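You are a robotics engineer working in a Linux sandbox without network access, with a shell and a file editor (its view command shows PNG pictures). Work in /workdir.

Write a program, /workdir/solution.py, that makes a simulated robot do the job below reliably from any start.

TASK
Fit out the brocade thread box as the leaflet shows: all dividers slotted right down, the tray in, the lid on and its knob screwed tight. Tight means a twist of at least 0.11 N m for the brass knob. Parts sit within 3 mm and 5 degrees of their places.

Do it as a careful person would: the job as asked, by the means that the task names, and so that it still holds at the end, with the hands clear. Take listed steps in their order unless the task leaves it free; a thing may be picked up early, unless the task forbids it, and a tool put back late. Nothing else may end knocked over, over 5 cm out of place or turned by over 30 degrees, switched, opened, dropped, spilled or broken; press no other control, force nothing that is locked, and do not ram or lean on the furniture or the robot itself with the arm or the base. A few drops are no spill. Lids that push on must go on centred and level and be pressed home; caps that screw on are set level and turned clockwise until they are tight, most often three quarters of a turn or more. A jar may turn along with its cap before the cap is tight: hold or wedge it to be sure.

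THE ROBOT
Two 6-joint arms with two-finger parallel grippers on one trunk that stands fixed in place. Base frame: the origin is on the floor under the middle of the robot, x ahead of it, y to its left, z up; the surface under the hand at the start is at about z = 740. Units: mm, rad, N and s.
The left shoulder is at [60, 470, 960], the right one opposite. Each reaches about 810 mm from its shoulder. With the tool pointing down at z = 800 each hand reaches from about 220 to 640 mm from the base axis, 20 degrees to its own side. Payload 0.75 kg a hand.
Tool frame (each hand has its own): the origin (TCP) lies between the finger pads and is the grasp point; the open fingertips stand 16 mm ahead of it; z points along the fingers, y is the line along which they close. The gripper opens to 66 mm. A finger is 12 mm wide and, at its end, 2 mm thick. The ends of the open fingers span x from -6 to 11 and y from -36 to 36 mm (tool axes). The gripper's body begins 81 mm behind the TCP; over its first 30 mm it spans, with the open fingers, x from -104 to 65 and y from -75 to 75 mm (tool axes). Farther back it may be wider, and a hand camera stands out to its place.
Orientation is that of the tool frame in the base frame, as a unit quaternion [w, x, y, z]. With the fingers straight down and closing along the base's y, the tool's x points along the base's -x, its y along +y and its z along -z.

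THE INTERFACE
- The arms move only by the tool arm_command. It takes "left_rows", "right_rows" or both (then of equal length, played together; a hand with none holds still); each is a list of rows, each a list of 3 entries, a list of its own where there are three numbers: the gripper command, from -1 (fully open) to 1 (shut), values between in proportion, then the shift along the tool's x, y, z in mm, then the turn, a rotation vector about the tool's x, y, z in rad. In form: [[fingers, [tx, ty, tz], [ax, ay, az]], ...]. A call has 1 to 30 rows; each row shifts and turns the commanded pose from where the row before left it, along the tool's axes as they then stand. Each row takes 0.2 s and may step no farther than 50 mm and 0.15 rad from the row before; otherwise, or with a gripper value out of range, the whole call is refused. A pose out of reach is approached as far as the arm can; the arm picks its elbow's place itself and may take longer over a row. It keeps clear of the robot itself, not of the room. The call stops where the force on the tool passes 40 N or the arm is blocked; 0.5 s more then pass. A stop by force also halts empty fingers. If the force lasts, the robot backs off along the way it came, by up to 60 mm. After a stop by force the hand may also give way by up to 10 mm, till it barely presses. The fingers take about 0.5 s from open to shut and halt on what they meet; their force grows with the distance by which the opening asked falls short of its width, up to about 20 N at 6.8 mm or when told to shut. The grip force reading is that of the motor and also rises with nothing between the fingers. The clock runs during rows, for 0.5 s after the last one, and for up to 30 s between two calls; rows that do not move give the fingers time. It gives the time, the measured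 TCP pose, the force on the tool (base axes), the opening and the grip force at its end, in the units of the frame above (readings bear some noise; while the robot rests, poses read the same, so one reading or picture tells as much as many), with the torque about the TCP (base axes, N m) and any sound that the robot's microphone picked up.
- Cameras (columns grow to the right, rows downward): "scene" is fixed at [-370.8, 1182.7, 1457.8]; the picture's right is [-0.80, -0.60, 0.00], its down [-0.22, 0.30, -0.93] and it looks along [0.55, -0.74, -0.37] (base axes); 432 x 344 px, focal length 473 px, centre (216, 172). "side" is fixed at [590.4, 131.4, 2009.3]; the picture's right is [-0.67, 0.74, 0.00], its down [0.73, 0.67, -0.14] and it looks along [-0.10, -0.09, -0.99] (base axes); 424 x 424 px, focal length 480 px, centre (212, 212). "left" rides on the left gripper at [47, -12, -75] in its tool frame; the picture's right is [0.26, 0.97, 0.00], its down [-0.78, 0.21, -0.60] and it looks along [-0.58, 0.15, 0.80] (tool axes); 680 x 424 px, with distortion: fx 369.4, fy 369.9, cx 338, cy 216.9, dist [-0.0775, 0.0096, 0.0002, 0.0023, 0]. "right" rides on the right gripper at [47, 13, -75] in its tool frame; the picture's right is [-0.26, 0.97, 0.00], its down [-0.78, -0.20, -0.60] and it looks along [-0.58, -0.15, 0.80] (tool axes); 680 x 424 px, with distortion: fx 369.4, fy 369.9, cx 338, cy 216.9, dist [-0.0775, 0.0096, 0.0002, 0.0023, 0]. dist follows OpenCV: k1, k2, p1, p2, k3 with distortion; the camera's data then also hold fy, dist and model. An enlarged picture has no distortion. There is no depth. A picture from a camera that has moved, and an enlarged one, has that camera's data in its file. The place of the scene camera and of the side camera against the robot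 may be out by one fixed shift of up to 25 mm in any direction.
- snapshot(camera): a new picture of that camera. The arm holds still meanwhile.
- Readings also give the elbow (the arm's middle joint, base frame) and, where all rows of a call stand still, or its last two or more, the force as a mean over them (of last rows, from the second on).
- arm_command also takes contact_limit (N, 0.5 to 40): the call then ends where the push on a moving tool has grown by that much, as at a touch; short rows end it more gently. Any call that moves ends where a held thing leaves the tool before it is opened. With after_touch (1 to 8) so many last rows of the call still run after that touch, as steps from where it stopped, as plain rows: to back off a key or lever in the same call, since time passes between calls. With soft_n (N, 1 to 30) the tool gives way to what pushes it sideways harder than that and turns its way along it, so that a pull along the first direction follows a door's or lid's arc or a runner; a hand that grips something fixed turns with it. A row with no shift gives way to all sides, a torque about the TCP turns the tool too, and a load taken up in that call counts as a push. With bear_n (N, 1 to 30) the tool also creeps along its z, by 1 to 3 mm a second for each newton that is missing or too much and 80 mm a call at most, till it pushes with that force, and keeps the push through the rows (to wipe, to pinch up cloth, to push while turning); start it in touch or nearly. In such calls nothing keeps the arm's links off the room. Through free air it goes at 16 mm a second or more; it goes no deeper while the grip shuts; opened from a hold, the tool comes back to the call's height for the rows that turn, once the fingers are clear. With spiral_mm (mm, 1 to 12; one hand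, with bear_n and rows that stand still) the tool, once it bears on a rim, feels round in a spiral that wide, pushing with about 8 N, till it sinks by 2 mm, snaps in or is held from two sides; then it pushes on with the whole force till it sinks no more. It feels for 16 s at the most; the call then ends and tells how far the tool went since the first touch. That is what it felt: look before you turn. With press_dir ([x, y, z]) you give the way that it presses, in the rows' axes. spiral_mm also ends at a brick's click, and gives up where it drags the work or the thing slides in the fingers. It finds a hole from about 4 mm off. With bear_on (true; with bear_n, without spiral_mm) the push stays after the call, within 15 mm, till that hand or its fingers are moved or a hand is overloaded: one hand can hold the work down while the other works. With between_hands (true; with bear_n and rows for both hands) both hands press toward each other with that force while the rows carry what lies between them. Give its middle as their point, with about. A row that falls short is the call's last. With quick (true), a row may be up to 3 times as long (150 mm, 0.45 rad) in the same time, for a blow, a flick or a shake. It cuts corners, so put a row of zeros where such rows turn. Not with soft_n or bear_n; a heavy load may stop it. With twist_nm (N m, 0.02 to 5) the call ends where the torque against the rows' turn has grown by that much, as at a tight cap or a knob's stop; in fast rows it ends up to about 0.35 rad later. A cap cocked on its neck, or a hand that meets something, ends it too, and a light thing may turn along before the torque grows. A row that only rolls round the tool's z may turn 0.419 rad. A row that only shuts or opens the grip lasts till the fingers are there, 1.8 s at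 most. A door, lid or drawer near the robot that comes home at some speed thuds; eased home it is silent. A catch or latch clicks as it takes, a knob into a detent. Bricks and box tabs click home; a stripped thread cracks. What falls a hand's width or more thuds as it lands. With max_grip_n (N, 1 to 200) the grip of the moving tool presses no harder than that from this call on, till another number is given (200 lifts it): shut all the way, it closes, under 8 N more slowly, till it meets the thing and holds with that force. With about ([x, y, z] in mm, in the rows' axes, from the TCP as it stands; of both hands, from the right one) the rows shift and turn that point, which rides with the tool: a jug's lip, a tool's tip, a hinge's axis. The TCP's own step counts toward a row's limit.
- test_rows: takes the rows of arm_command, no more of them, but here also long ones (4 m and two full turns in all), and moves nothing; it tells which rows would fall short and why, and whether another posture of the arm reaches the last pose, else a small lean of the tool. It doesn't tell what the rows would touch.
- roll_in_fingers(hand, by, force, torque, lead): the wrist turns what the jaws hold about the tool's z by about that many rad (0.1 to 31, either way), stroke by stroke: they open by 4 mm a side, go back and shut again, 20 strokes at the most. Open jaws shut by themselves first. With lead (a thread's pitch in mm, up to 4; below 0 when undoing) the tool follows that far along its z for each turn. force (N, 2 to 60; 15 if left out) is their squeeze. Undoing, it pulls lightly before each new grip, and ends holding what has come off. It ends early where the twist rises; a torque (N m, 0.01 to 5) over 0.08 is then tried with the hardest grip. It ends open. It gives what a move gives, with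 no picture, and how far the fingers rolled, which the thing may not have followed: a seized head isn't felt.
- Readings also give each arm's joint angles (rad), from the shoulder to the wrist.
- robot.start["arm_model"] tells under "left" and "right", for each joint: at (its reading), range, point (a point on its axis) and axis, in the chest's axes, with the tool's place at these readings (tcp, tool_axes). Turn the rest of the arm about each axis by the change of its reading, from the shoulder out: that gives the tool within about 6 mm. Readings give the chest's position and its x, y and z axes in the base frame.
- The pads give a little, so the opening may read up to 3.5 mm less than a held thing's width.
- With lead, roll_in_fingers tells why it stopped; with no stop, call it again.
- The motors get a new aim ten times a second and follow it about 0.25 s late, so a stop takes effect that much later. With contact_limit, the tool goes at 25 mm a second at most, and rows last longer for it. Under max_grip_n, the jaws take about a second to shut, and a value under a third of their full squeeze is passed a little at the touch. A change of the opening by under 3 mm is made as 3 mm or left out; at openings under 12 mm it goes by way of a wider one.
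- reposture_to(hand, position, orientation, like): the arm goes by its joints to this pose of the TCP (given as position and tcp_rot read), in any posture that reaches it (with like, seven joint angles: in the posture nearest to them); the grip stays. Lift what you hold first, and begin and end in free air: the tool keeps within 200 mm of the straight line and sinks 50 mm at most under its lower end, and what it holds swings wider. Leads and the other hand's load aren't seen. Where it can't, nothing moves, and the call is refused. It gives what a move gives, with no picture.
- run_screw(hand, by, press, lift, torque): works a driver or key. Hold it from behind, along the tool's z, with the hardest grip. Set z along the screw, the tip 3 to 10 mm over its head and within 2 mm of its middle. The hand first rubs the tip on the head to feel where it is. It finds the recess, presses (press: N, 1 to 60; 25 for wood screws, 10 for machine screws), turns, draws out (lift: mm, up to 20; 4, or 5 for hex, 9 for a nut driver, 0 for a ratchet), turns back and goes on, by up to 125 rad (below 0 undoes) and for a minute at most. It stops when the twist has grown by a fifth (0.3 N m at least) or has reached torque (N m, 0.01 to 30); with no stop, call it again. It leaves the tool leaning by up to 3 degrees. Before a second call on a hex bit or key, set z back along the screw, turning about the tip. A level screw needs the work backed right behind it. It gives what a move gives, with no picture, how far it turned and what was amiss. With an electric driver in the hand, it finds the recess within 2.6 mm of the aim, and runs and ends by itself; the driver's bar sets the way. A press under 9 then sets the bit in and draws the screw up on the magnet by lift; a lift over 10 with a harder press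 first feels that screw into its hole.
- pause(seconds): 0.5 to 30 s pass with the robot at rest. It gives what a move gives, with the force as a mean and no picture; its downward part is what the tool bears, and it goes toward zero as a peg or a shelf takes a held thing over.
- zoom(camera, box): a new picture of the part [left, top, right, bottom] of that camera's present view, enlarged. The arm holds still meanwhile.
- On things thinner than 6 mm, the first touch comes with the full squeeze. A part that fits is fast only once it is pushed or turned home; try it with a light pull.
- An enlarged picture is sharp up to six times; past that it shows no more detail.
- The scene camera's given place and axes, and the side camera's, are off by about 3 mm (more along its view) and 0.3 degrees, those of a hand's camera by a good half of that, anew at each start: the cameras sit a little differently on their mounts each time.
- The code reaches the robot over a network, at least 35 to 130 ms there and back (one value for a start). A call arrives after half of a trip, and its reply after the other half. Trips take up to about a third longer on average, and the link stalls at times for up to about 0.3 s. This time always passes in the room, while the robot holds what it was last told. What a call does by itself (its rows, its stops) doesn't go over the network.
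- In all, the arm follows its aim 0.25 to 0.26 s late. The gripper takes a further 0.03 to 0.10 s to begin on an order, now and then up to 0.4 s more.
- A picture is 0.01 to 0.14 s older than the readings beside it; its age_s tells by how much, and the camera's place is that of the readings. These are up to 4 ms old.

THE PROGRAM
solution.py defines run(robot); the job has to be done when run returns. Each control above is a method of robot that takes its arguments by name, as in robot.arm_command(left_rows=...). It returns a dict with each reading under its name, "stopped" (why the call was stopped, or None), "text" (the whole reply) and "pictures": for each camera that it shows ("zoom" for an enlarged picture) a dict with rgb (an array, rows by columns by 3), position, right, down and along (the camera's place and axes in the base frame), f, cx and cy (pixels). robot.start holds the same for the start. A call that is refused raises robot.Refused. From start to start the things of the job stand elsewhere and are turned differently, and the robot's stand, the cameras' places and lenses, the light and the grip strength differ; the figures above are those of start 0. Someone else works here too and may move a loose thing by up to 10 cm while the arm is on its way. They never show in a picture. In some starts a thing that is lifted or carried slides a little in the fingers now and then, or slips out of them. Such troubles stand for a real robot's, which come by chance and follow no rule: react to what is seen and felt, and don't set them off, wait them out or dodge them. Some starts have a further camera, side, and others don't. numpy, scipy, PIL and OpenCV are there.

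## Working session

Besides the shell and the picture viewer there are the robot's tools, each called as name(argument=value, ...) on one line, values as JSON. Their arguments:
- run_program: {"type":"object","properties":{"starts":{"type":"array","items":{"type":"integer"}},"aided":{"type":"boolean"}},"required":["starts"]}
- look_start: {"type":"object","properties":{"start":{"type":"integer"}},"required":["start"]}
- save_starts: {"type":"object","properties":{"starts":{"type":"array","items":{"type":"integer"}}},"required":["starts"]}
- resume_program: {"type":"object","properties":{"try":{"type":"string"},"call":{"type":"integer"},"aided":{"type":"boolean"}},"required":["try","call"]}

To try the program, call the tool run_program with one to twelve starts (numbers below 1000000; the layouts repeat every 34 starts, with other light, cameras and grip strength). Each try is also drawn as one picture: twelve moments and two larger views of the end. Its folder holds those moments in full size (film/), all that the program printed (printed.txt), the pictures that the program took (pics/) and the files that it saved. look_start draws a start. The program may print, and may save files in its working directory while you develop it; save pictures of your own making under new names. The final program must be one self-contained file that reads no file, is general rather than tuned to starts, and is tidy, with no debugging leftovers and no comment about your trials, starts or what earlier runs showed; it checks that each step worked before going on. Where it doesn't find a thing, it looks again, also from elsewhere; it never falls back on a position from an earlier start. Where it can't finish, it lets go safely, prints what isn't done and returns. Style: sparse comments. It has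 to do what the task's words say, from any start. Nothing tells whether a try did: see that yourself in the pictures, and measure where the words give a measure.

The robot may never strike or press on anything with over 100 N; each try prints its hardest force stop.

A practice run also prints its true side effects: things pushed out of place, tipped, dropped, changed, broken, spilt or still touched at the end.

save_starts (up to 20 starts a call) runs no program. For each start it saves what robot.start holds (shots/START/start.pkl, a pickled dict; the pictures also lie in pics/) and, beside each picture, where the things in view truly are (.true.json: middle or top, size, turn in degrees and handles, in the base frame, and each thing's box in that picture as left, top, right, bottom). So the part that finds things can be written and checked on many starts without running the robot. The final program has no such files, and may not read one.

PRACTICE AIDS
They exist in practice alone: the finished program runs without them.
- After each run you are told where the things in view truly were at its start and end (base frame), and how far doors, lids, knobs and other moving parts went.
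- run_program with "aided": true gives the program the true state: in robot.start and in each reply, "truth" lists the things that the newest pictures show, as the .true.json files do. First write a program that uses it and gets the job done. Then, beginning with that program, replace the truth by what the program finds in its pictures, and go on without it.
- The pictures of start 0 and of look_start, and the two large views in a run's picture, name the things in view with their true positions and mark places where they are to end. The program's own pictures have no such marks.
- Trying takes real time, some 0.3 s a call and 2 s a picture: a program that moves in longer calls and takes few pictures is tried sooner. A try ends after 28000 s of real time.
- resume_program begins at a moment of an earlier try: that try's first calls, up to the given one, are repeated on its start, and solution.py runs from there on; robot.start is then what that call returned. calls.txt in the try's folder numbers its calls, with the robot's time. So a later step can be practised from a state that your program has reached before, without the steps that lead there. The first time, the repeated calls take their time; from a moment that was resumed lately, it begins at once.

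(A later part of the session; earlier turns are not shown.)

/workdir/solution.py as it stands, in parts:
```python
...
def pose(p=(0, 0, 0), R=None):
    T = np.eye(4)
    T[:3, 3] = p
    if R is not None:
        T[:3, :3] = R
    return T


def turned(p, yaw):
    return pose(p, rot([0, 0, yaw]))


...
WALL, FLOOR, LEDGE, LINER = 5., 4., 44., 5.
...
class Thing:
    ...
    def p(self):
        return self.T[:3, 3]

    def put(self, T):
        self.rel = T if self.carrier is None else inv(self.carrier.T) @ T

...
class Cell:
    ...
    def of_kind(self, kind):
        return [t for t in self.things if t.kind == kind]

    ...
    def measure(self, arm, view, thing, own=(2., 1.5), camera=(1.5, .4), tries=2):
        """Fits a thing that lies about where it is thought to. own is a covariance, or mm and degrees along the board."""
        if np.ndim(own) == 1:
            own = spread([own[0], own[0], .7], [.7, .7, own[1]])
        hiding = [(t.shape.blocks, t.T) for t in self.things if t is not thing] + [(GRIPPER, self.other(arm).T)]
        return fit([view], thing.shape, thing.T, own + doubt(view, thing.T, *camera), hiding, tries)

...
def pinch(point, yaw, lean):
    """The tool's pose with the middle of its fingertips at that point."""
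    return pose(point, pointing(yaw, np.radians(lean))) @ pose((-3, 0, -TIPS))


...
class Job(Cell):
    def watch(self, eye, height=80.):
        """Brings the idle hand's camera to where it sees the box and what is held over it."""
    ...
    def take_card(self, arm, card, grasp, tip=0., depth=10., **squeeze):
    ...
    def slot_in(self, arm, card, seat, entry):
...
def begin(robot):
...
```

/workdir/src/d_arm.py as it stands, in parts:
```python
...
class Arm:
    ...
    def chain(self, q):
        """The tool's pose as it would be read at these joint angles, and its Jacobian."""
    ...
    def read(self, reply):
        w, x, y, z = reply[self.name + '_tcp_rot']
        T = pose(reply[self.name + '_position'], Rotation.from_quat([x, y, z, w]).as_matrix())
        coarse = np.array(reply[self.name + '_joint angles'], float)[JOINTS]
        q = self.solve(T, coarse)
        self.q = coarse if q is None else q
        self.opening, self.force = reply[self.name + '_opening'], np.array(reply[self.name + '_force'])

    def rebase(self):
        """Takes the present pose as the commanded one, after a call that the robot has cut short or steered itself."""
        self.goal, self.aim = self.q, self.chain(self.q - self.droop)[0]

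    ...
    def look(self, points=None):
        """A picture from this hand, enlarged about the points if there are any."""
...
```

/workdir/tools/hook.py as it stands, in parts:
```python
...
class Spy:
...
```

```bash
cd /workdir && cat src/e_cell.py src/f_job.py
```

```text
# ---------------------------------------------------------------- the work cell

BOARD_TOP = 746.
TIPS = 16.


class Thing:
    """A part and its pose, which is kept against whatever carries it: an arm, another thing or nothing."""

    def __init__(self, kind, T):
        self.kind, self.shape, self.carrier, self.rel = kind, SHAPES[kind], None, T

    @property
    def T(self):
        return self.rel if self.carrier is None else self.carrier.T @ self.rel

    @property
    def p(self):
        return self.T[:3, 3]

    def put(self, T):
        self.rel = T if self.carrier is None else inv(self.carrier.T) @ T

    def attach(self, carrier):
        T, self.carrier = self.T, carrier
        self.put(T)

    def corners(self):
        return apply(self.T, self.shape.corners)


def level(T, height=0.):
    """T set upright about the point at that height."""
    return turned(apply(T, (0, 0, height)) - height * UP, yaw_of(T))


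def doubt(view, T, mm, deg):
    """The covariance of a pose T that comes from not knowing the camera's."""
    return carried(spread(mm, deg), inv(view.T) @ T)


def calibrate(arms, sightings, box):
    """Finds the arms' errors from sightings (arm, joints, box in the camera's frame, covariance) of the standing box."""
    n = len(ERRORS)
    weights = [np.linalg.cholesky(np.linalg.inv(cov + carried(spread(.35, .07), Z))).T for _, _, Z, cov in sightings]

    def misses(x):
        B = turned(x[-4:-1], x[-1])
        errors = {arm: x[i * n:i * n + n] * ERRORS for i, arm in enumerate(arms)}
        return np.array([W @ offset(arm.camera(q, errors[arm]) @ Z, B) for (arm, q, Z, _), W in zip(sightings, weights)])

    x = np.concatenate([arm.errors / ERRORS for arm in arms] + [box[:3, 3], [yaw_of(box)]])
    x = least_squares(lambda x: np.r_[misses(x).ravel(), x[:-4], (x[-2] - BOARD_TOP) / 2], x, loss='soft_l1', f_scale=2.,
                      max_nfev=12).x
    for i, arm in enumerate(arms):
        arm.errors = x[i * n:i * n + n] * ERRORS
    return turned(x[-4:-1], x[-1]), np.linalg.norm(misses(x), axis=1)


class Cell:
    """The two arms and what they know of the things on the board."""

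    def __init__(self, robot):
        self.robot = robot
        self.left, self.right = self.arms = [Arm(robot, name) for name in HANDS]
        self.things = []

    def other(self, arm):
        return self.right if arm is self.left else self.left

    def of_kind(self, kind):
        return [t for t in self.things if t.kind == kind]

    def park(self, arm):
        arm.travel(pose(arm.shoulder + [230, -40 * arm.side, 90], pointing(0)))

    def measure(self, arm, view, thing, own=(2., 1.5), camera=(1.5, .4), tries=2):
        """Fits a thing that lies about where it is thought to. own is a covariance, or mm and degrees along the board."""
        if np.ndim(own) == 1:
            own = spread([own[0], own[0], .7], [.7, .7, own[1]])
        hiding = [(t.shape.blocks, t.T) for t in self.things if t is not thing] + [(GRIPPER, self.other(arm).T)]
        return fit([view], thing.shape, thing.T, own + doubt(view, thing.T, *camera), hiding, tries)

    def calibration_views(self, arm, box):
        target, way = box.p + 50 * UP, arm.bearing(box.p)
        for turn, elevation, distance, roll in ((0, 50, 360, 0), (-28, 42, 380, 25), (0, 36, 300, -40), (0, 66, 290, 55),
                                                (30, 52, 320, 0), (10, 68, 380, -50), (-10, 48, 470, 45), (0, 58, 240, -10)):
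            for flatter in (0, 8, 16, 24):
                T = arm.viewpoint(target, way + np.radians(turn), np.radians(elevation - flatter), distance, np.radians(roll))
                if T[2, 3] > BOARD_TOP + 150 and arm.stretch(T) < REACH - 10 and arm.joints(T) is not None:
                    yield T
                    break

    def calibrate(self, box):
        """Looks at the box from several postures of each arm and works out the arms' errors."""
        for _ in range(3):
            sightings = []
            for arm in self.arms:
                for T in list(self.calibration_views(arm, box)):
                    arm.travel(T)
                    arm.pause(.6)
                    view = arm.look()
                    seen = sum(s[0] is arm for s in sightings)
                    found = self.measure(arm, view, box, camera=(4., 1.2) if seen > 1 else (8., 3.), tries=4)
                    if found.good(.66, 120):
                        sightings.append((arm, view.q, inv(view.T) @ found.T, found.cov))
                        if seen < 2:
                            box.put(calibrate(self.arms, sightings, box.T)[0])
                self.park(arm)
            if all(sum(s[0] is arm for s in sightings) >= 5 for arm in self.arms):
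                T, misses = calibrate(self.arms, sightings, box.T)
                box.put(T)
                if np.sort(misses)[-2] < 6:
                    return
            self.find_again(box)
        raise Trouble('the cameras could not be matched to the arms')


# ---------------------------------------------------------------- the job

CARRY = BOARD_TOP + BOX[2] + 45
IN_HAND = spread([3., 1.2, 3.], [1.2, 4., 1.])


def pinch(point, yaw, lean):
    """The tool's pose with the middle of its fingertips at that point."""
    return pose(point, pointing(yaw, np.radians(lean))) @ pose((-3, 0, -TIPS))


def about(point, turn):
    return pose(point, rot(turn)) @ pose(-np.asarray(point, float))


class Job(Cell):
    def watch(self, eye, height=80.):
        """Brings the idle hand's camera to where it sees the box and what is held over it."""
        target = self.box.p + height * UP
        for azimuth, elevation in ((52, 42), (62, 42), (42, 42), (72, 45), (62, 34), (52, 52)):
            T = eye.viewpoint(target, -eye.side * np.radians(azimuth), np.radians(elevation), 380)
            if eye.joints(T) is not None:
                eye.travel(T)
                return eye.glide(T)
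        raise Trouble('there is no place to watch the box from')

    def rise(self, arm, z=CARRY + 40):
        T = arm.tool(arm.goal)
        if T[2, 3] < z:
            arm.glide(arm.drawn_in(raised(T, z - T[2, 3])), 25, 0, 0)

    def wall_hold(self, to):
        """The best arm and hold on a wall for sliding the box to that pose, with its cost."""
        way = unit(offset(self.box.T, to)[:3])
        options = []
        for yaw in np.arange(4) * np.pi / 2:
            along, out = rot([0, 0, yaw]).T[:2]
            for side, shift, lean in product((1, -1), (0, -20, -40), (10, 22, 34)):
                point = side * out * (BOX - WALL) / 2 + shift * along + (BOX[2] - 18) * UP
                grasp = pinch(point, yaw, lean)
                for arm in self.arms:
                    if max(arm.stretch(raised(T @ grasp, 30)) for T in (self.box.T, to)) < REACH - 4:
                        options.append((abs(np.cross(point, way)[2]) + lean / 2, arm, grasp))
        return min(options, key=lambda o: o[0], default=None)

    def slide_box(self, to):
        box = self.box
        _, arm, grasp = self.wall_hold(to)
        T = box.T @ grasp
        arm.travel(arm.drawn_in(raised(T, 90)), arm.drawn_in(raised(T, 45)))
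        arm.grip(22)
        arm.settle(raised(T, 26))
        arm.glide(T, 8, rest=4)
        arm.grip(0)
        log('wall', arm.opening, show(arm.T))
        box.attach(arm)
        arm.glide(raised(to @ grasp, -2), 10)
        box.attach(None)
        box.put(level(box.T))
        log('slid', show(box.T), arm.force)
        arm.grip(22)
        arm.glide(raised(arm.tool(arm.goal), 30), 15, 0, 0)
        arm.grip(OPEN)
        self.rise(arm)

    def take_card(self, arm, card, grasp, tip=0., depth=10., **squeeze):
        height = DIVIDERS[card.kind][1]
        slant = about((0, 0, height - depth / 2), (tip, 0, 0)) @ grasp
        T = card.T @ slant
        arm.travel(arm.drawn_in(raised(T, 130)), arm.drawn_in(raised(T, 70)))
        arm.glide(arm.tool(arm.goal), rest=4)
        found = self.measure(arm, arm.look(), card, (3., 1.5))
        card.put(level(found.T, height))
        T = card.T @ slant
        arm.grip(20)
        arm.settle(raised(T, depth + 6))
        arm.glide(T, 5)
        log('at grasp', showd(offset(T, arm.T)))
        arm.grip(0, **squeeze)
        log('shut', arm.opening, showd(offset(T, arm.T)), arm.force)
        card.carrier, card.rel = arm, inv(grasp)
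        for dz in (8, 16, 30):
            arm.glide(raised(T, dz), 3, rest=4)
            log('lift', dz, arm.opening, showd(offset(raised(T, dz), arm.T)), arm.force)
            self.other(arm).look(card.corners())
        arm.grip(0, max_grip_n=200)
        self.rise(arm)

    def sight(self, eye, part, own=IN_HAND):
        view = eye.look(np.vstack([self.box.corners(), part.corners()]))
        found = self.measure(eye, view, self.box, (2.5, 1.5), (1., .3))
        if found.good(.5, 100):
            self.box.put(found.T)
        found = self.measure(eye, view, part, own, (.3, .1))
        if found.good(.45, 30):
            part.put(found.T)
        log('hold', showd(offset(pose(), part.rel)))

    def slot_in(self, arm, card, seat, entry):
        eye, box = self.other(arm), self.box

        def at(z):
            return box.T @ raised(seat, z - seat[2, 3]) @ inv(card.rel)

        def tell(s):
            log(s, 'card in seat frame', showd(offset(box.T @ seat, card.T)), arm.force, arm.opening)
        arm.travel(arm.drawn_in(at(BOX[2] + 50)))
        arm.settle(at(BOX[2] + 12), tries=2)
        self.sight(eye, card)
        tell('hover')
        arm.settle(at(BOX[2] + 4))
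        tell('rim')
        arm.glide(at(entry + 5), 4)
        tell('entry')
        self.sight(eye, card)
        tell('entry seen')
        arm.settle(at(entry + 3), tries=2)
        tell('entry set')
        arm.glide(at(entry - 10), 2, rest=4)
        tell('in')
        arm.glide(at(seat[2, 3] - 3), 4)
        tell('down')
        self.sight(eye, card)
        tell('down seen')
        arm.grip(14)
        card.attach(box)
        arm.glide(arm.drawn_in(raised(arm.tool(arm.goal), 60), 0), 12, 0, 0)
        arm.grip(OPEN)
        self.rise(arm)
        self.sight(eye, card, spread(1.5, 1.5))
        tell('left')
```

```bash
cd /workdir && cat tools/hook.py exp.py tools/dev.py tools/mont.py tools/lay.py
```

```text
# ======== development hooks (never in the final program)
import pickle as _pk, time as _time, traceback as _tb
np.set_printoptions(precision=2, suppress=True, linewidth=200)
_LOG = open('log.txt', 'w'); _N = [0]; _TRUTH = {}; _T = [0.]
_KIND = {'low divider': 'low', 'cross divider': 'cross', 'long divider': 'long', 'lift-out tray': 'tray',
         'brocade thread box': 'box', 'brocade lid': 'lid', 'brass knob': 'knob'}
def log(*a):
    print('%6.1f c%d' % (_T[0], _TRUTH.get('calls', 0)), *a, file=_LOG, flush=True)
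class Spy:
    def __init__(s, robot):
        s._r = robot; s.start = robot.start; s.Refused = robot.Refused; _TRUTH['now'] = robot.start.get('truth')
    def __getattr__(s, n):
        f = getattr(s._r, n)
        def call(**k):
            r = f(**k); _TRUTH['calls'] = _TRUTH.get('calls', 0) + 1; _TRUTH['reply'] = r
            _T[0] = r.get('t', _T[0])
            if r.get('truth'): _TRUTH['now'] = r['truth']
            if r.get('pictures'): _TRUTH['pic'] = next(iter(r['pictures'].values()))
            if r.get('stopped'): log('STOPPED', n, r['stopped'])
            extra = [l for l in r['text'].split('\n') if not l.startswith(('t:', 'left', 'right', 'chest')) and l.strip()]
            if extra and n not in ('snapshot', 'zoom'): log('TEXT', n, ' | '.join(extra)[:400])
            return r
        return call
def true_things():
    return [(_KIND[t['name']], turned([*t['centre'][:2], t['foot_top_z'][0]], np.radians(t['yaw'])), t) for t in _TRUTH['now'] or () if t['name'] in _KIND]
def show(T): return '%s yaw %.1f tilt %.1f' % (np.round(T[:3, 3], 1), np.degrees(yaw_of(T)), tilt_of(T))
def showd(d): return '%s %s' % (np.round(d[:3], 1), np.round(np.degrees(d[3:]), 1))
_view = Arm.view
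def _v(self, reply):
    v = _view(self, reply); _N[0] += 1; v.n = _N[0]; v.canvas = v.rgb[:, :, ::-1].astype(np.uint8).copy()
    pic = dict(_TRUTH['pic']); pic['rgb'] = cv2.imencode('.png', np.asarray(pic['rgb']))[1]
    _pk.dump(dict(pic=pic, T=v.T, q=v.q, hand=self.name, opening=self.opening, truth=reply.get('truth')), open('v%03d.pkl' % v.n, 'wb'))
    cv2.imwrite('v%03d.jpg' % v.n, v.canvas)
    return v
Arm.view = _v
_fit = fit
def fit(views, shape, T0, cov, others=(), tries=2):
    f = _fit(views, shape, T0, cov, others, tries); v = views[0]
    if hasattr(v, 'n'):
        kind = ([k for k in SHAPES if SHAPES[k] is shape] + ['?'])[0]
        tt = [(np.linalg.norm(T[:3, 3] - f.T[:3, 3]), t) for k, T, t in true_things() if k == kind]
        t = min(tt, key=lambda x: x[0])[1] if tt else None
        log('  fit v%03d %s %.2f/%d' % (v.n, kind, f.score, f.count), show(f.T), 'step', showd(offset(T0, f.T)),
            'true %s %s %s %s' % (t['centre'][:2], t['foot_top_z'][0], t['yaw'], t['tilt']) if t else '')
        for p in Edges(v, shape, f.T, others).uv:
            cv2.circle(v.canvas, tuple(np.rint(p * 16).astype(int)), 12, (0, 255, 255) if f.score > .5 else (0, 0, 255), -1, cv2.LINE_AA, 4)
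        cv2.imwrite('v%03d.jpg' % v.n, v.canvas)
    return f
_cal = calibrate
def calibrate(arms, sightings, box):
    B, m = _cal(arms, sightings, box)
    if len(sightings) > 9:
        log('calib', show(B), m.round(1))
        for a in arms: log('  ', a.name, np.degrees(a.errors[:10]), a.errors[10:13], np.degrees(a.errors[13:]))
    return B, m
def begin(robot):
    c=Job(robot); L,R=c.arms
    seen={}
    def note():
        for k,T,t in true_things(): seen[(k,round(T[0,3]),round(T[1,3]))]=T
    note()
    c.park(L)
    for arm,aims in ((R,((560,10),(430,-130),(540,-290))),(L,((520,-10),(520,270)))):
        views=[]
        for x,y in aims:
            p=np.array([x,y,746.]); arm.travel(arm.viewpoint(p,arm.bearing(p),np.radians(60),520)); arm.pause(.6); views.append(arm.look()); note()
        arm.find_mount(views)
        c.park(arm)
    c.things=[Thing(k[0],T) for k,T in seen.items() if k[0] in SHAPES]
    c.box=box=c.of_kind('box')[0]; T0=box.T
    c.calibrate(box)
    for t in c.things:
        if t is not box: t.put(level(box.T@inv(T0)@t.T))
    return c
def wedge(c,arm,card,G,depth):
    H=DIVIDERS[card.kind][1]
    for tip in np.radians(np.arange(0,40,1.)):
        for sg in (1,-1):
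            if arm.stretch(card.T@about((0,0,H-depth/2),(sg*tip,0,0))@G)<REACH-2: log('tip',np.degrees(tip)); return sg*tip
def run(robot):
    c=begin(Spy(robot)); L,R=c.arms; box=c.box
    c.slide_box(turned((box.p[0]-135,box.p[1]+45,box.p[2]),yaw_of(box.T)))
    c.watch(R); f=c.measure(R,R.look(),box,(6,5)); box.put(f.T)
    longs=sorted(c.of_kind('long'),key=lambda t:-t.p[0])
    for card,y in zip(longs,(21.5,-21.5)):
        G=pinch((-18,0,40-10),0,24)
        c.take_card(L,card,G,wedge(c,L,card,G,10),10)
        c.slot_in(L,card,pose((0,y,FLOOR)),LEDGE)
    cross=sorted(c.of_kind('cross'),key=lambda t:-t.p[0])
    for card,x in zip(cross[:1],(0,)):
        G=pinch((2,0,40-11),0,24)
        c.take_card(L,card,G,wedge(c,L,card,G,11),11)
        c.slot_in(L,card,turned((x,0,FLOOR),np.pi/2),LEDGE)
import sys,glob,pickle,os,time,json
sys.path.append("/workdir")
for f in sorted(glob.glob('/workdir/src/[a-f]_*.py')): exec(compile(open(f).read(),f,'exec'))
np.set_printoptions(precision=2,suppress=True,linewidth=200)
def draw(view,items,sc=1):
    im=cv2.resize(view.rgb[:,:,::-1].astype(np.uint8),None,fx=sc,fy=sc,interpolation=cv2.INTER_CUBIC)
    for it in items:
        e=Edges(view,it[0],it[1],it[3] if len(it)>3 else ())
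        for p in e.uv: cv2.circle(im,tuple(np.rint(((p+.5)*sc-.5)*16).astype(int)),14,it[2],-1,cv2.LINE_AA,4)
    return im
def sheet(ims,cols,out='/tmp/m.png',sc=1):
    ims=[cv2.resize(i,None,fx=sc,fy=sc,interpolation=cv2.INTER_AREA) if sc!=1 else i for i in ims]
    h=max(i.shape[0] for i in ims); w=max(i.shape[1] for i in ims)
    ims=[np.pad(i,((0,h-i.shape[0]),(0,w-i.shape[1]),(0,0))) for i in ims]
    while len(ims)%cols: ims.append(np.zeros_like(ims[0]))
    cv2.imwrite(out,np.vstack([np.hstack(ims[r:r+cols]) for r in range(0,len(ims),cols)]))
def grid(r,step):
    a=np.arange(-r,r+.1,step); return np.array([(x,y,0) for x in a for y in a])
def camcov(view,T,mm,deg):
    # covariance of T (own axes) from a camera that is off by mm and deg
    M=inv(T)@view.T; p=M[:3,3]; A=np.eye(6); A[:3,3:]=np.cross(p,np.eye(3)).T
    return A@spread(mm,deg)@A.T
def residuals(view,shape,T,others=(),gate=2.5):
    e=Edges(view,shape,T,others); strength,slope=e.profiles(7); top,frac=peaks(slope); where=np.arange(-7,8)+frac
    merit=top*strength*np.exp(-.5*(where/gate)**2); k=merit.argmax(1); r=np.arange(len(k))
    return e,where[r,k],merit[r,k]
def geomfit(items,make,params,iters=4):
    # items: [view,T,others]; make(dict)->shape with same point count
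    names=list(params); n=len(names)
    for it in range(iters):
        S=make(params); dP=[]
        for k in names:
            q=dict(params); q[k]+=1e-3; dP.append((make(q).points-S.points)*1e3)
        H=np.eye(n)*.05; b=np.zeros(n); keep=[]; rs=[]
        for v,T,o in items:
            e,m,w=residuals(v,S,T,o,2.5 if it<2 else 1.3)
            idx=[np.abs(S.points-p).sum(1).argmin() for p in e.points]
            G=np.stack([(e.J[:,:3]*d[idx]).sum(1) for d in dP],1); w=w*e.weights
            A=(e.J.T*w)@e.J+np.linalg.inv(spread(5,2)); C=(e.J.T*w)@G; Ai=np.linalg.inv(A); g=e.J.T@(w*m)
            H+=(G.T*w)@G-C.T@Ai@C; b+=G.T@(w*m)-C.T@Ai@g; keep.append((Ai,C,g)); rs.append(np.sqrt((w*m*m).sum()/w.sum()))
        x=np.linalg.solve(H,b)
        for i,(Ai,C,g) in enumerate(keep): items[i][1]=nudge(items[i][1],Ai@(g-C@x))
        for k,d in zip(names,x): params[k]+=d
        print({k:round(float(v),2) for k,v in params.items()},'rms',np.mean(rs).round(2))
    print('sd',np.sqrt(np.diag(np.linalg.inv(H))))
def loadv(f):
    d=pickle.load(open(f,'rb')); p=dict(d['pic']); p['rgb']=cv2.imdecode(p['rgb'],1); v=View(p); v.read_T=v.T; v.T=d['T']; v.q=d['q']; v.hand=d['hand']; v.truth=d['truth']; v.hide_fingers(d['hand'],d['opening']); return v
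KIND={'low divider':'low','cross divider':'cross','long divider':'long','lift-out tray':'tray','brocade thread box':'box','brocade lid':'lid','brass knob':'knob'}
def Tof(t): return turned([*t['centre'][:2],t['foot_top_z'][0]],np.radians(t['yaw']))
import sys,cv2,numpy as np
out=sys.argv[1]; cols=int(sys.argv[2]); sc=float(sys.argv[3]); fs=sys.argv[4:]
ims=[]
for f in fs:
    im=cv2.imread(f)
    im=cv2.resize(im,None,fx=sc,fy=sc,interpolation=cv2.INTER_AREA if sc<1 else cv2.INTER_CUBIC)
    cv2.putText(im,f.split('/')[-1][:-4],(2,12),0,0.45,(0,255,255),1)
    ims.append(im)
h=max(i.shape[0] for i in ims); w=max(i.shape[1] for i in ims)
ims=[np.pad(i,((0,h-i.shape[0]),(0,w-i.shape[1]),(0,0))) for i in ims]
while len(ims)%cols: ims.append(np.zeros_like(ims[0]))
cv2.imwrite(out,np.vstack([np.hstack(ims[r:r+cols]) for r in range(0,len(ims),cols)]))
import json,glob,numpy as np
def layout(k):
    th={}
    for f in sorted(glob.glob(f'/workdir/shots/{k}/pics/*.true.json')):
        for t in json.load(open(f))['things']: th[(t['name'],tuple(t['centre']))]=t
    return list(th.values())
if __name__=='__main__':
    for k in range(34):
        L=layout(k); o=str(k)
        for t in L:
            if 'divider' in t['name'] or 'board' in t['name']: continue
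            o+=f" | {t['name'].split()[-1]} {t['centre'][0]:.0f},{t['centre'][1]:.0f},{t['foot_top_z'][0]:.0f} {t['yaw']:.0f}"
        print(o)
```

```bash
cd /workdir && ls runs runs/015_start5 | head -80; python3 tools/lay.py; rm -f /tmp/m.png; python3 tools/mont.py /tmp/m.png 2 1 runs/012_start5/v001.jpg runs/012_start5/v003.jpg runs/012_start5/v005.jpg runs/012_start5/v022.jpg
```

```text
runs:
003_start1
004_start28
005_start28
006_start28
007_start1
007_start4
007_start9
008_start28
009_start28
010_start28
010_start4
011_start5
012_start29
012_start5
013_start5
014_start5
015_start5

runs/015_start5:
calls.txt
film
film.png
log.txt
pics
printed.txt
solution.py
v001.jpg
v001.pkl
v002.jpg
v002.pkl
v003.jpg
v003.pkl
v004.jpg
v004.pkl
v005.jpg
v005.pkl
v006.jpg
v006.pkl
v007.jpg
v007.pkl
v008.jpg
v008.pkl
v009.jpg
v009.pkl
v010.jpg
v010.pkl
v011.jpg
v011.pkl
v012.jpg
v012.pkl
v013.jpg
v013.pkl
v014.jpg
v014.pkl
v015.jpg
v015.pkl
v016.jpg
v016.pkl
v017.jpg
v017.pkl
v018.jpg
v018.pkl
v019.jpg
v019.pkl
v020.jpg
v020.pkl
v021.jpg
v021.pkl
v022.jpg
v022.pkl
v023.jpg
v023.pkl
v024.jpg
v024.pkl
v025.jpg
v025.pkl
0 | tray 394,-393,746 -68 | lid 595,-320,758 -92 | knob 336,-106,746 -170 | box 525,-60,746 -90
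1 | tray 465,-220,746 -87 | lid 645,-220,758 -92 | knob 414,-85,746 132 | box 575,40,746 -90
2 | tray 519,-245,746 -102 | lid 695,-170,758 -92 | knob 416,-33,746 21 | box 625,90,746 -90
3 | tray 422,-227,746 80 | lid 595,-270,758 -92 | knob 341,-65,746 -89 | box 525,-10,746 -90
4 | tray 415,-270,746 -87 | lid 595,-270,758 -92 | knob 335,-95,746 -24 | box 525,-10,746 -90
5 | tray 515,-220,746 -87 | lid 695,-220,758 -92 | knob 466,-52,746 -17
6 | tray 457,-317,746 81 | lid 645,-220,758 -92 | knob 380,1,746 113 | box 575,40,746 -90
7 | tray 352,-357,746 72 | lid 545,-270,758 -92 | knob 275,-155,746 -25 | box 475,-10,746 -90
8 | tray 465,-320,746 -87 | lid 645,-320,758 -92 | knob 371,-111,746 158 | box 575,-60,746 -90
9 | tray 352,-239,746 -106 | lid 545,-220,758 -92 | knob 322,-47,746 -151 | box 475,40,746 -90 | leaflet 774,58,740 -92
10 | tray 336,-271,746 -102 | lid 545,-270,758 -92 | knob 314,-63,746 37 | box 475,-10,746 -90
11 | tray 407,-208,746 77 | lid 595,-220,758 -92 | knob 334,-16,746 -25 | box 525,40,746 -90
12 | tray 389,-263,746 112 | lid 595,-220,758 -92 | knob 349,-36,746 112 | box 525,40,746 -90
13 | tray 505,-284,746 -113 | lid 695,-220,758 -92 | knob 425,10,746 -135 | box 625,40,746 -90
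14 | tray 492,-235,746 88 | lid 695,-220,758 -92 | knob 459,-69,746 -18 | box 625,40,746 -90
15 | tray 495,-316,746 90 | lid 695,-220,758 -92 | knob 453,-65,746 70 | box 625,40,746 -90
16 | tray 448,-307,746 66 | lid 645,-270,758 -92 | knob 402,-36,746 -104 | box 575,-10,746 -90
17 | tray 451,-165,746 -176 | lid 645,-170,758 -92 | knob 393,8,746 88 | box 575,90,746 -90
18 | tray 401,-206,746 76 | lid 595,-220,758 -92 | knob 358,-42,746 -19 | box 525,40,746 -90
19 | tray 402,-247,746 -10 | lid 595,-220,758 -92 | knob 363,-25,746 -70 | box 525,40,746 -90
20 | tray 465,-170,746 -87 | lid 645,-170,758 -92 | knob 414,-1,746 -144 | box 575,90,746 -90
21 | tray 465,-320,746 -87 | lid 645,-320,758 -92 | knob 392,-135,746 150 | box 575,-60,746 -90
22 | tray 446,-261,746 99 | lid 645,-220,758 -92 | knob 408,-35,746 -90 | box 575,40,746 -90
23 | tray 333,-301,746 -87 | lid 545,-270,758 -92 | knob 310,-74,746 2 | box 475,-10,746 -90
24 | tray 415,-270,746 -87 | lid 595,-270,758 -92 | knob 355,-93,746 47 | box 525,-10,746 -90
25 | tray 515,-220,746 -87 | lid 695,-220,758 -92 | knob 453,25,746 -99
26 | tray 465,-220,746 -87 | lid 645,-220,758 -92 | knob 378,-80,746 72 | box 575,40,746 -90
27 | tray 365,-270,746 -87 | lid 545,-270,758 -92 | knob 297,-133,746 142 | box 475,-10,746 -90
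28 | tray 365,-170,746 -87 | lid 545,-170,758 -92 | knob 286,6,746 -95 | box 475,90,746 -90
29 | tray 415,-370,746 -87 | lid 595,-370,758 -92 | knob 371,-228,746 -2 | box 525,-110,746 -90
30 | tray 398,-361,746 103 | lid 595,-270,758 -92 | knob 334,-128,746 92 | box 525,-10,746 -90
31 | tray 415,-270,746 -87 | lid 595,-270,758 -92 | knob 362,-100,746 83 | box 525,-10,746 -90
32 | tray 487,-277,746 77 | lid 695,-220,758 -92 | knob 452,-20,746 140 | box 625,40,746 -90
33 | tray 349,-290,746 -69 | lid 545,-270,758 -92 | knob 301,-143,746 19 | box 475,-10,746 -90
```

View /tmp/m.png

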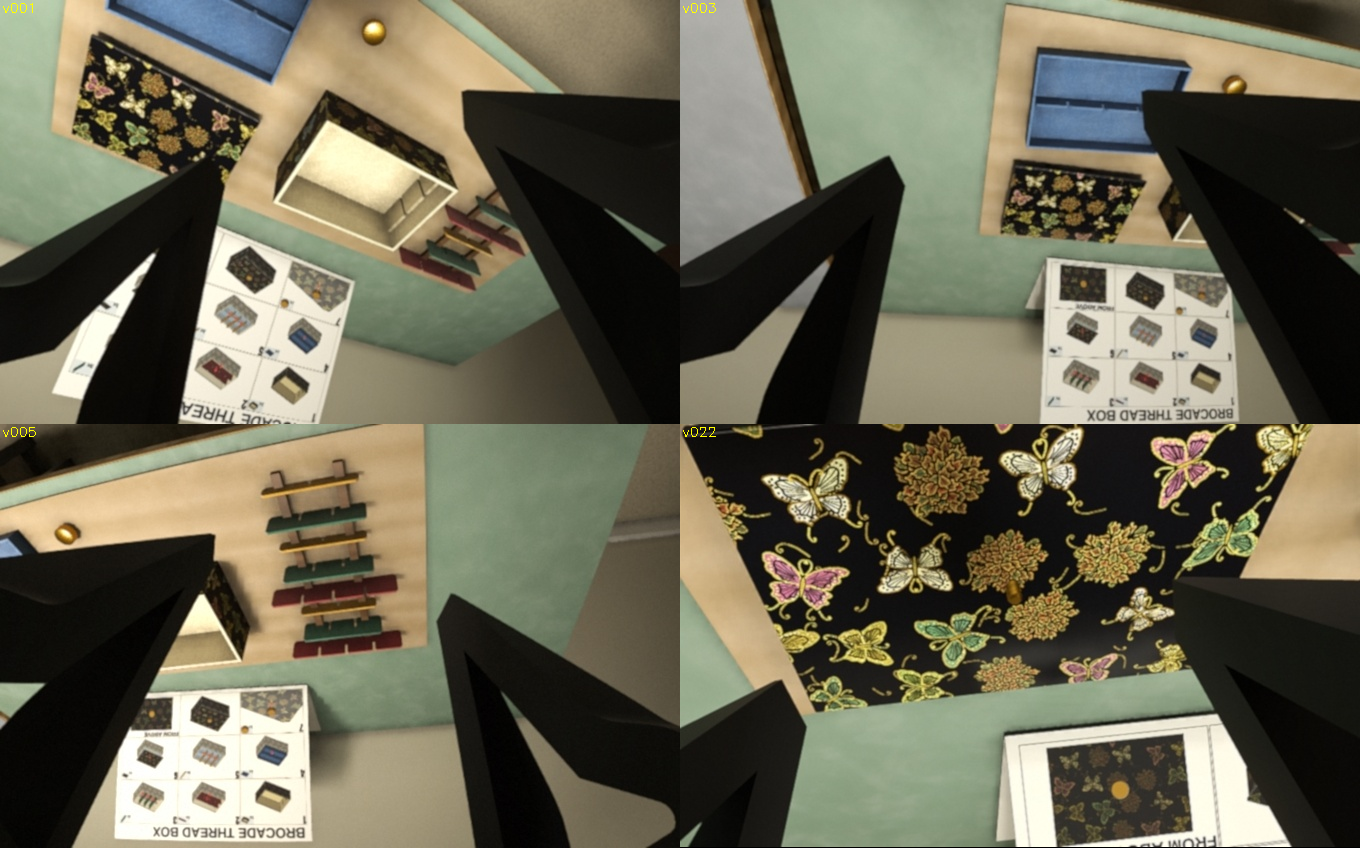

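View /workdir/start0/pics/000_scene.png

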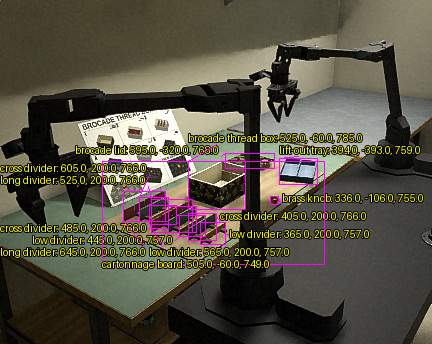

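```bash
cd /workdir && cp -r src src_v1 && python3 - <<'E'
import re
s=open('src/d_arm.py').read()
s=s.replace("self.goal, self.aim = self.q, self.chain(self.q - self.droop)[0]","self.goal, self.aim = self.q, self.chain(self.q)[0]")
open('src/d_arm.py','w').write(s)
s=open('exp.py').read()
s=s[:s.index('def wedge')]
open('begin.py','w').write(s)
E
cat > mk.sh <<'E'
#!/bin/sh
cd /workdir; cat src/[a-f]_*.py tools/hook.py begin.py ${1:-exp.py} > solution.py; python3 -m py_compile solution.py
E
cat > exp.py <<'E'
def run(robot):
    c=begin(Spy(robot)); L,R=c.arms; box=c.box
    c.watch(R); f=c.measure(R,R.look(),box,(6,5)); box.put(f.T)
    longs=sorted(c.of_kind('long'),key=lambda t:-t.p[0])
    for card,y in zip(longs,(21.5,-21.5)):
        G=pinch((-18,0,40-14),0,10)
        c.take_card(L,card,G,0,14)
        c.slot_in(L,card,pose((0,y,FLOOR)),LEDGE)
    cross=sorted(c.of_kind('cross'),key=lambda t:-t.p[0])
    for card,x in zip(cross,(47,0,-47)):
        G=pinch((2,0,40-12),0,18)
        c.take_card(L,card,G,0,12)
        c.slot_in(L,card,turned((x,0,FLOOR),np.pi/2),LEDGE)
E
./mk.sh
```

```text
(no output)
```

run_program(starts=[28], aided=true)

```text
start 28: the program ran to its end; ended at 451 s after 243 calls; force stops 1, the hardest at 40 N; side effects: none; picture: runs/016_start28/film.png
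truly, at the start (base frame, mm): low divider middle [315.0, 350.0, 757.0], turned -90.0 degrees; cross divider middle [355.0, 350.0, 766.0], turned -90.0 degrees; low divider middle [395.0, 350.0, 757.0], turned -90.0 degrees; cross divider middle [435.0, 350.0, 766.0], turned -90.0 degrees; long divider middle [475.0, 350.0, 766.0], turned -90.0 degrees; low divider middle [515.0, 350.0, 757.0], turned -90.0 degrees; cross divider middle [555.0, 350.0, 766.0], turned -90.0 degrees; long divider middle [595.0, 350.0, 766.0], turned -90.0 degrees; lift-out tray middle [365.0, -170.0, 759.0], turned -87.0 degrees; brocade lid middle [545.0, -170.0, 768.0], turned -92.0 degrees; brass knob middle [286.0, 6.0, 755.0], turned -95.0 degrees; brocade thread box middle [475.0, 90.0, 785.0], turned -90.0 degrees; cartonnage board middle [455.0, 90.0, 749.0], turned -90.0 degrees
truly, at the end (base frame, mm): low divider middle [316.0, 349.0, 757.0], turned -90.0 degrees; cross divider middle [481.0, 110.0, 813.0], turned 8.0 degrees; low divider middle [396.0, 349.0, 757.0], turned -90.0 degrees; cross divider middle [487.0, 65.0, 813.0], turned 3.0 degrees; long divider middle [456.0, 59.0, 792.0], turned -85.0 degrees; low divider middle [516.0, 349.0, 757.0], turned -90.0 degrees; cross divider middle [490.0, 29.0, 810.0], turned 17.0 degrees; long divider middle [508.0, 65.0, 787.0], turned -83.0 degrees; lift-out tray middle [366.0, -171.0, 759.0], turned -87.0 degrees; brocade lid middle [546.0, -171.0, 768.0], turned -92.0 degrees; brass knob middle [287.0, 5.0, 755.0], turned -95.0 degrees; brocade thread box middle [487.0, 62.0, 785.0], turned -83.0 degrees; cartonnage board middle [456.0, 89.0, 749.0], turned -90.0 degrees; thread box leaflet middle [769.0, 12.0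, 873.0], turned -91.0 degrees
```

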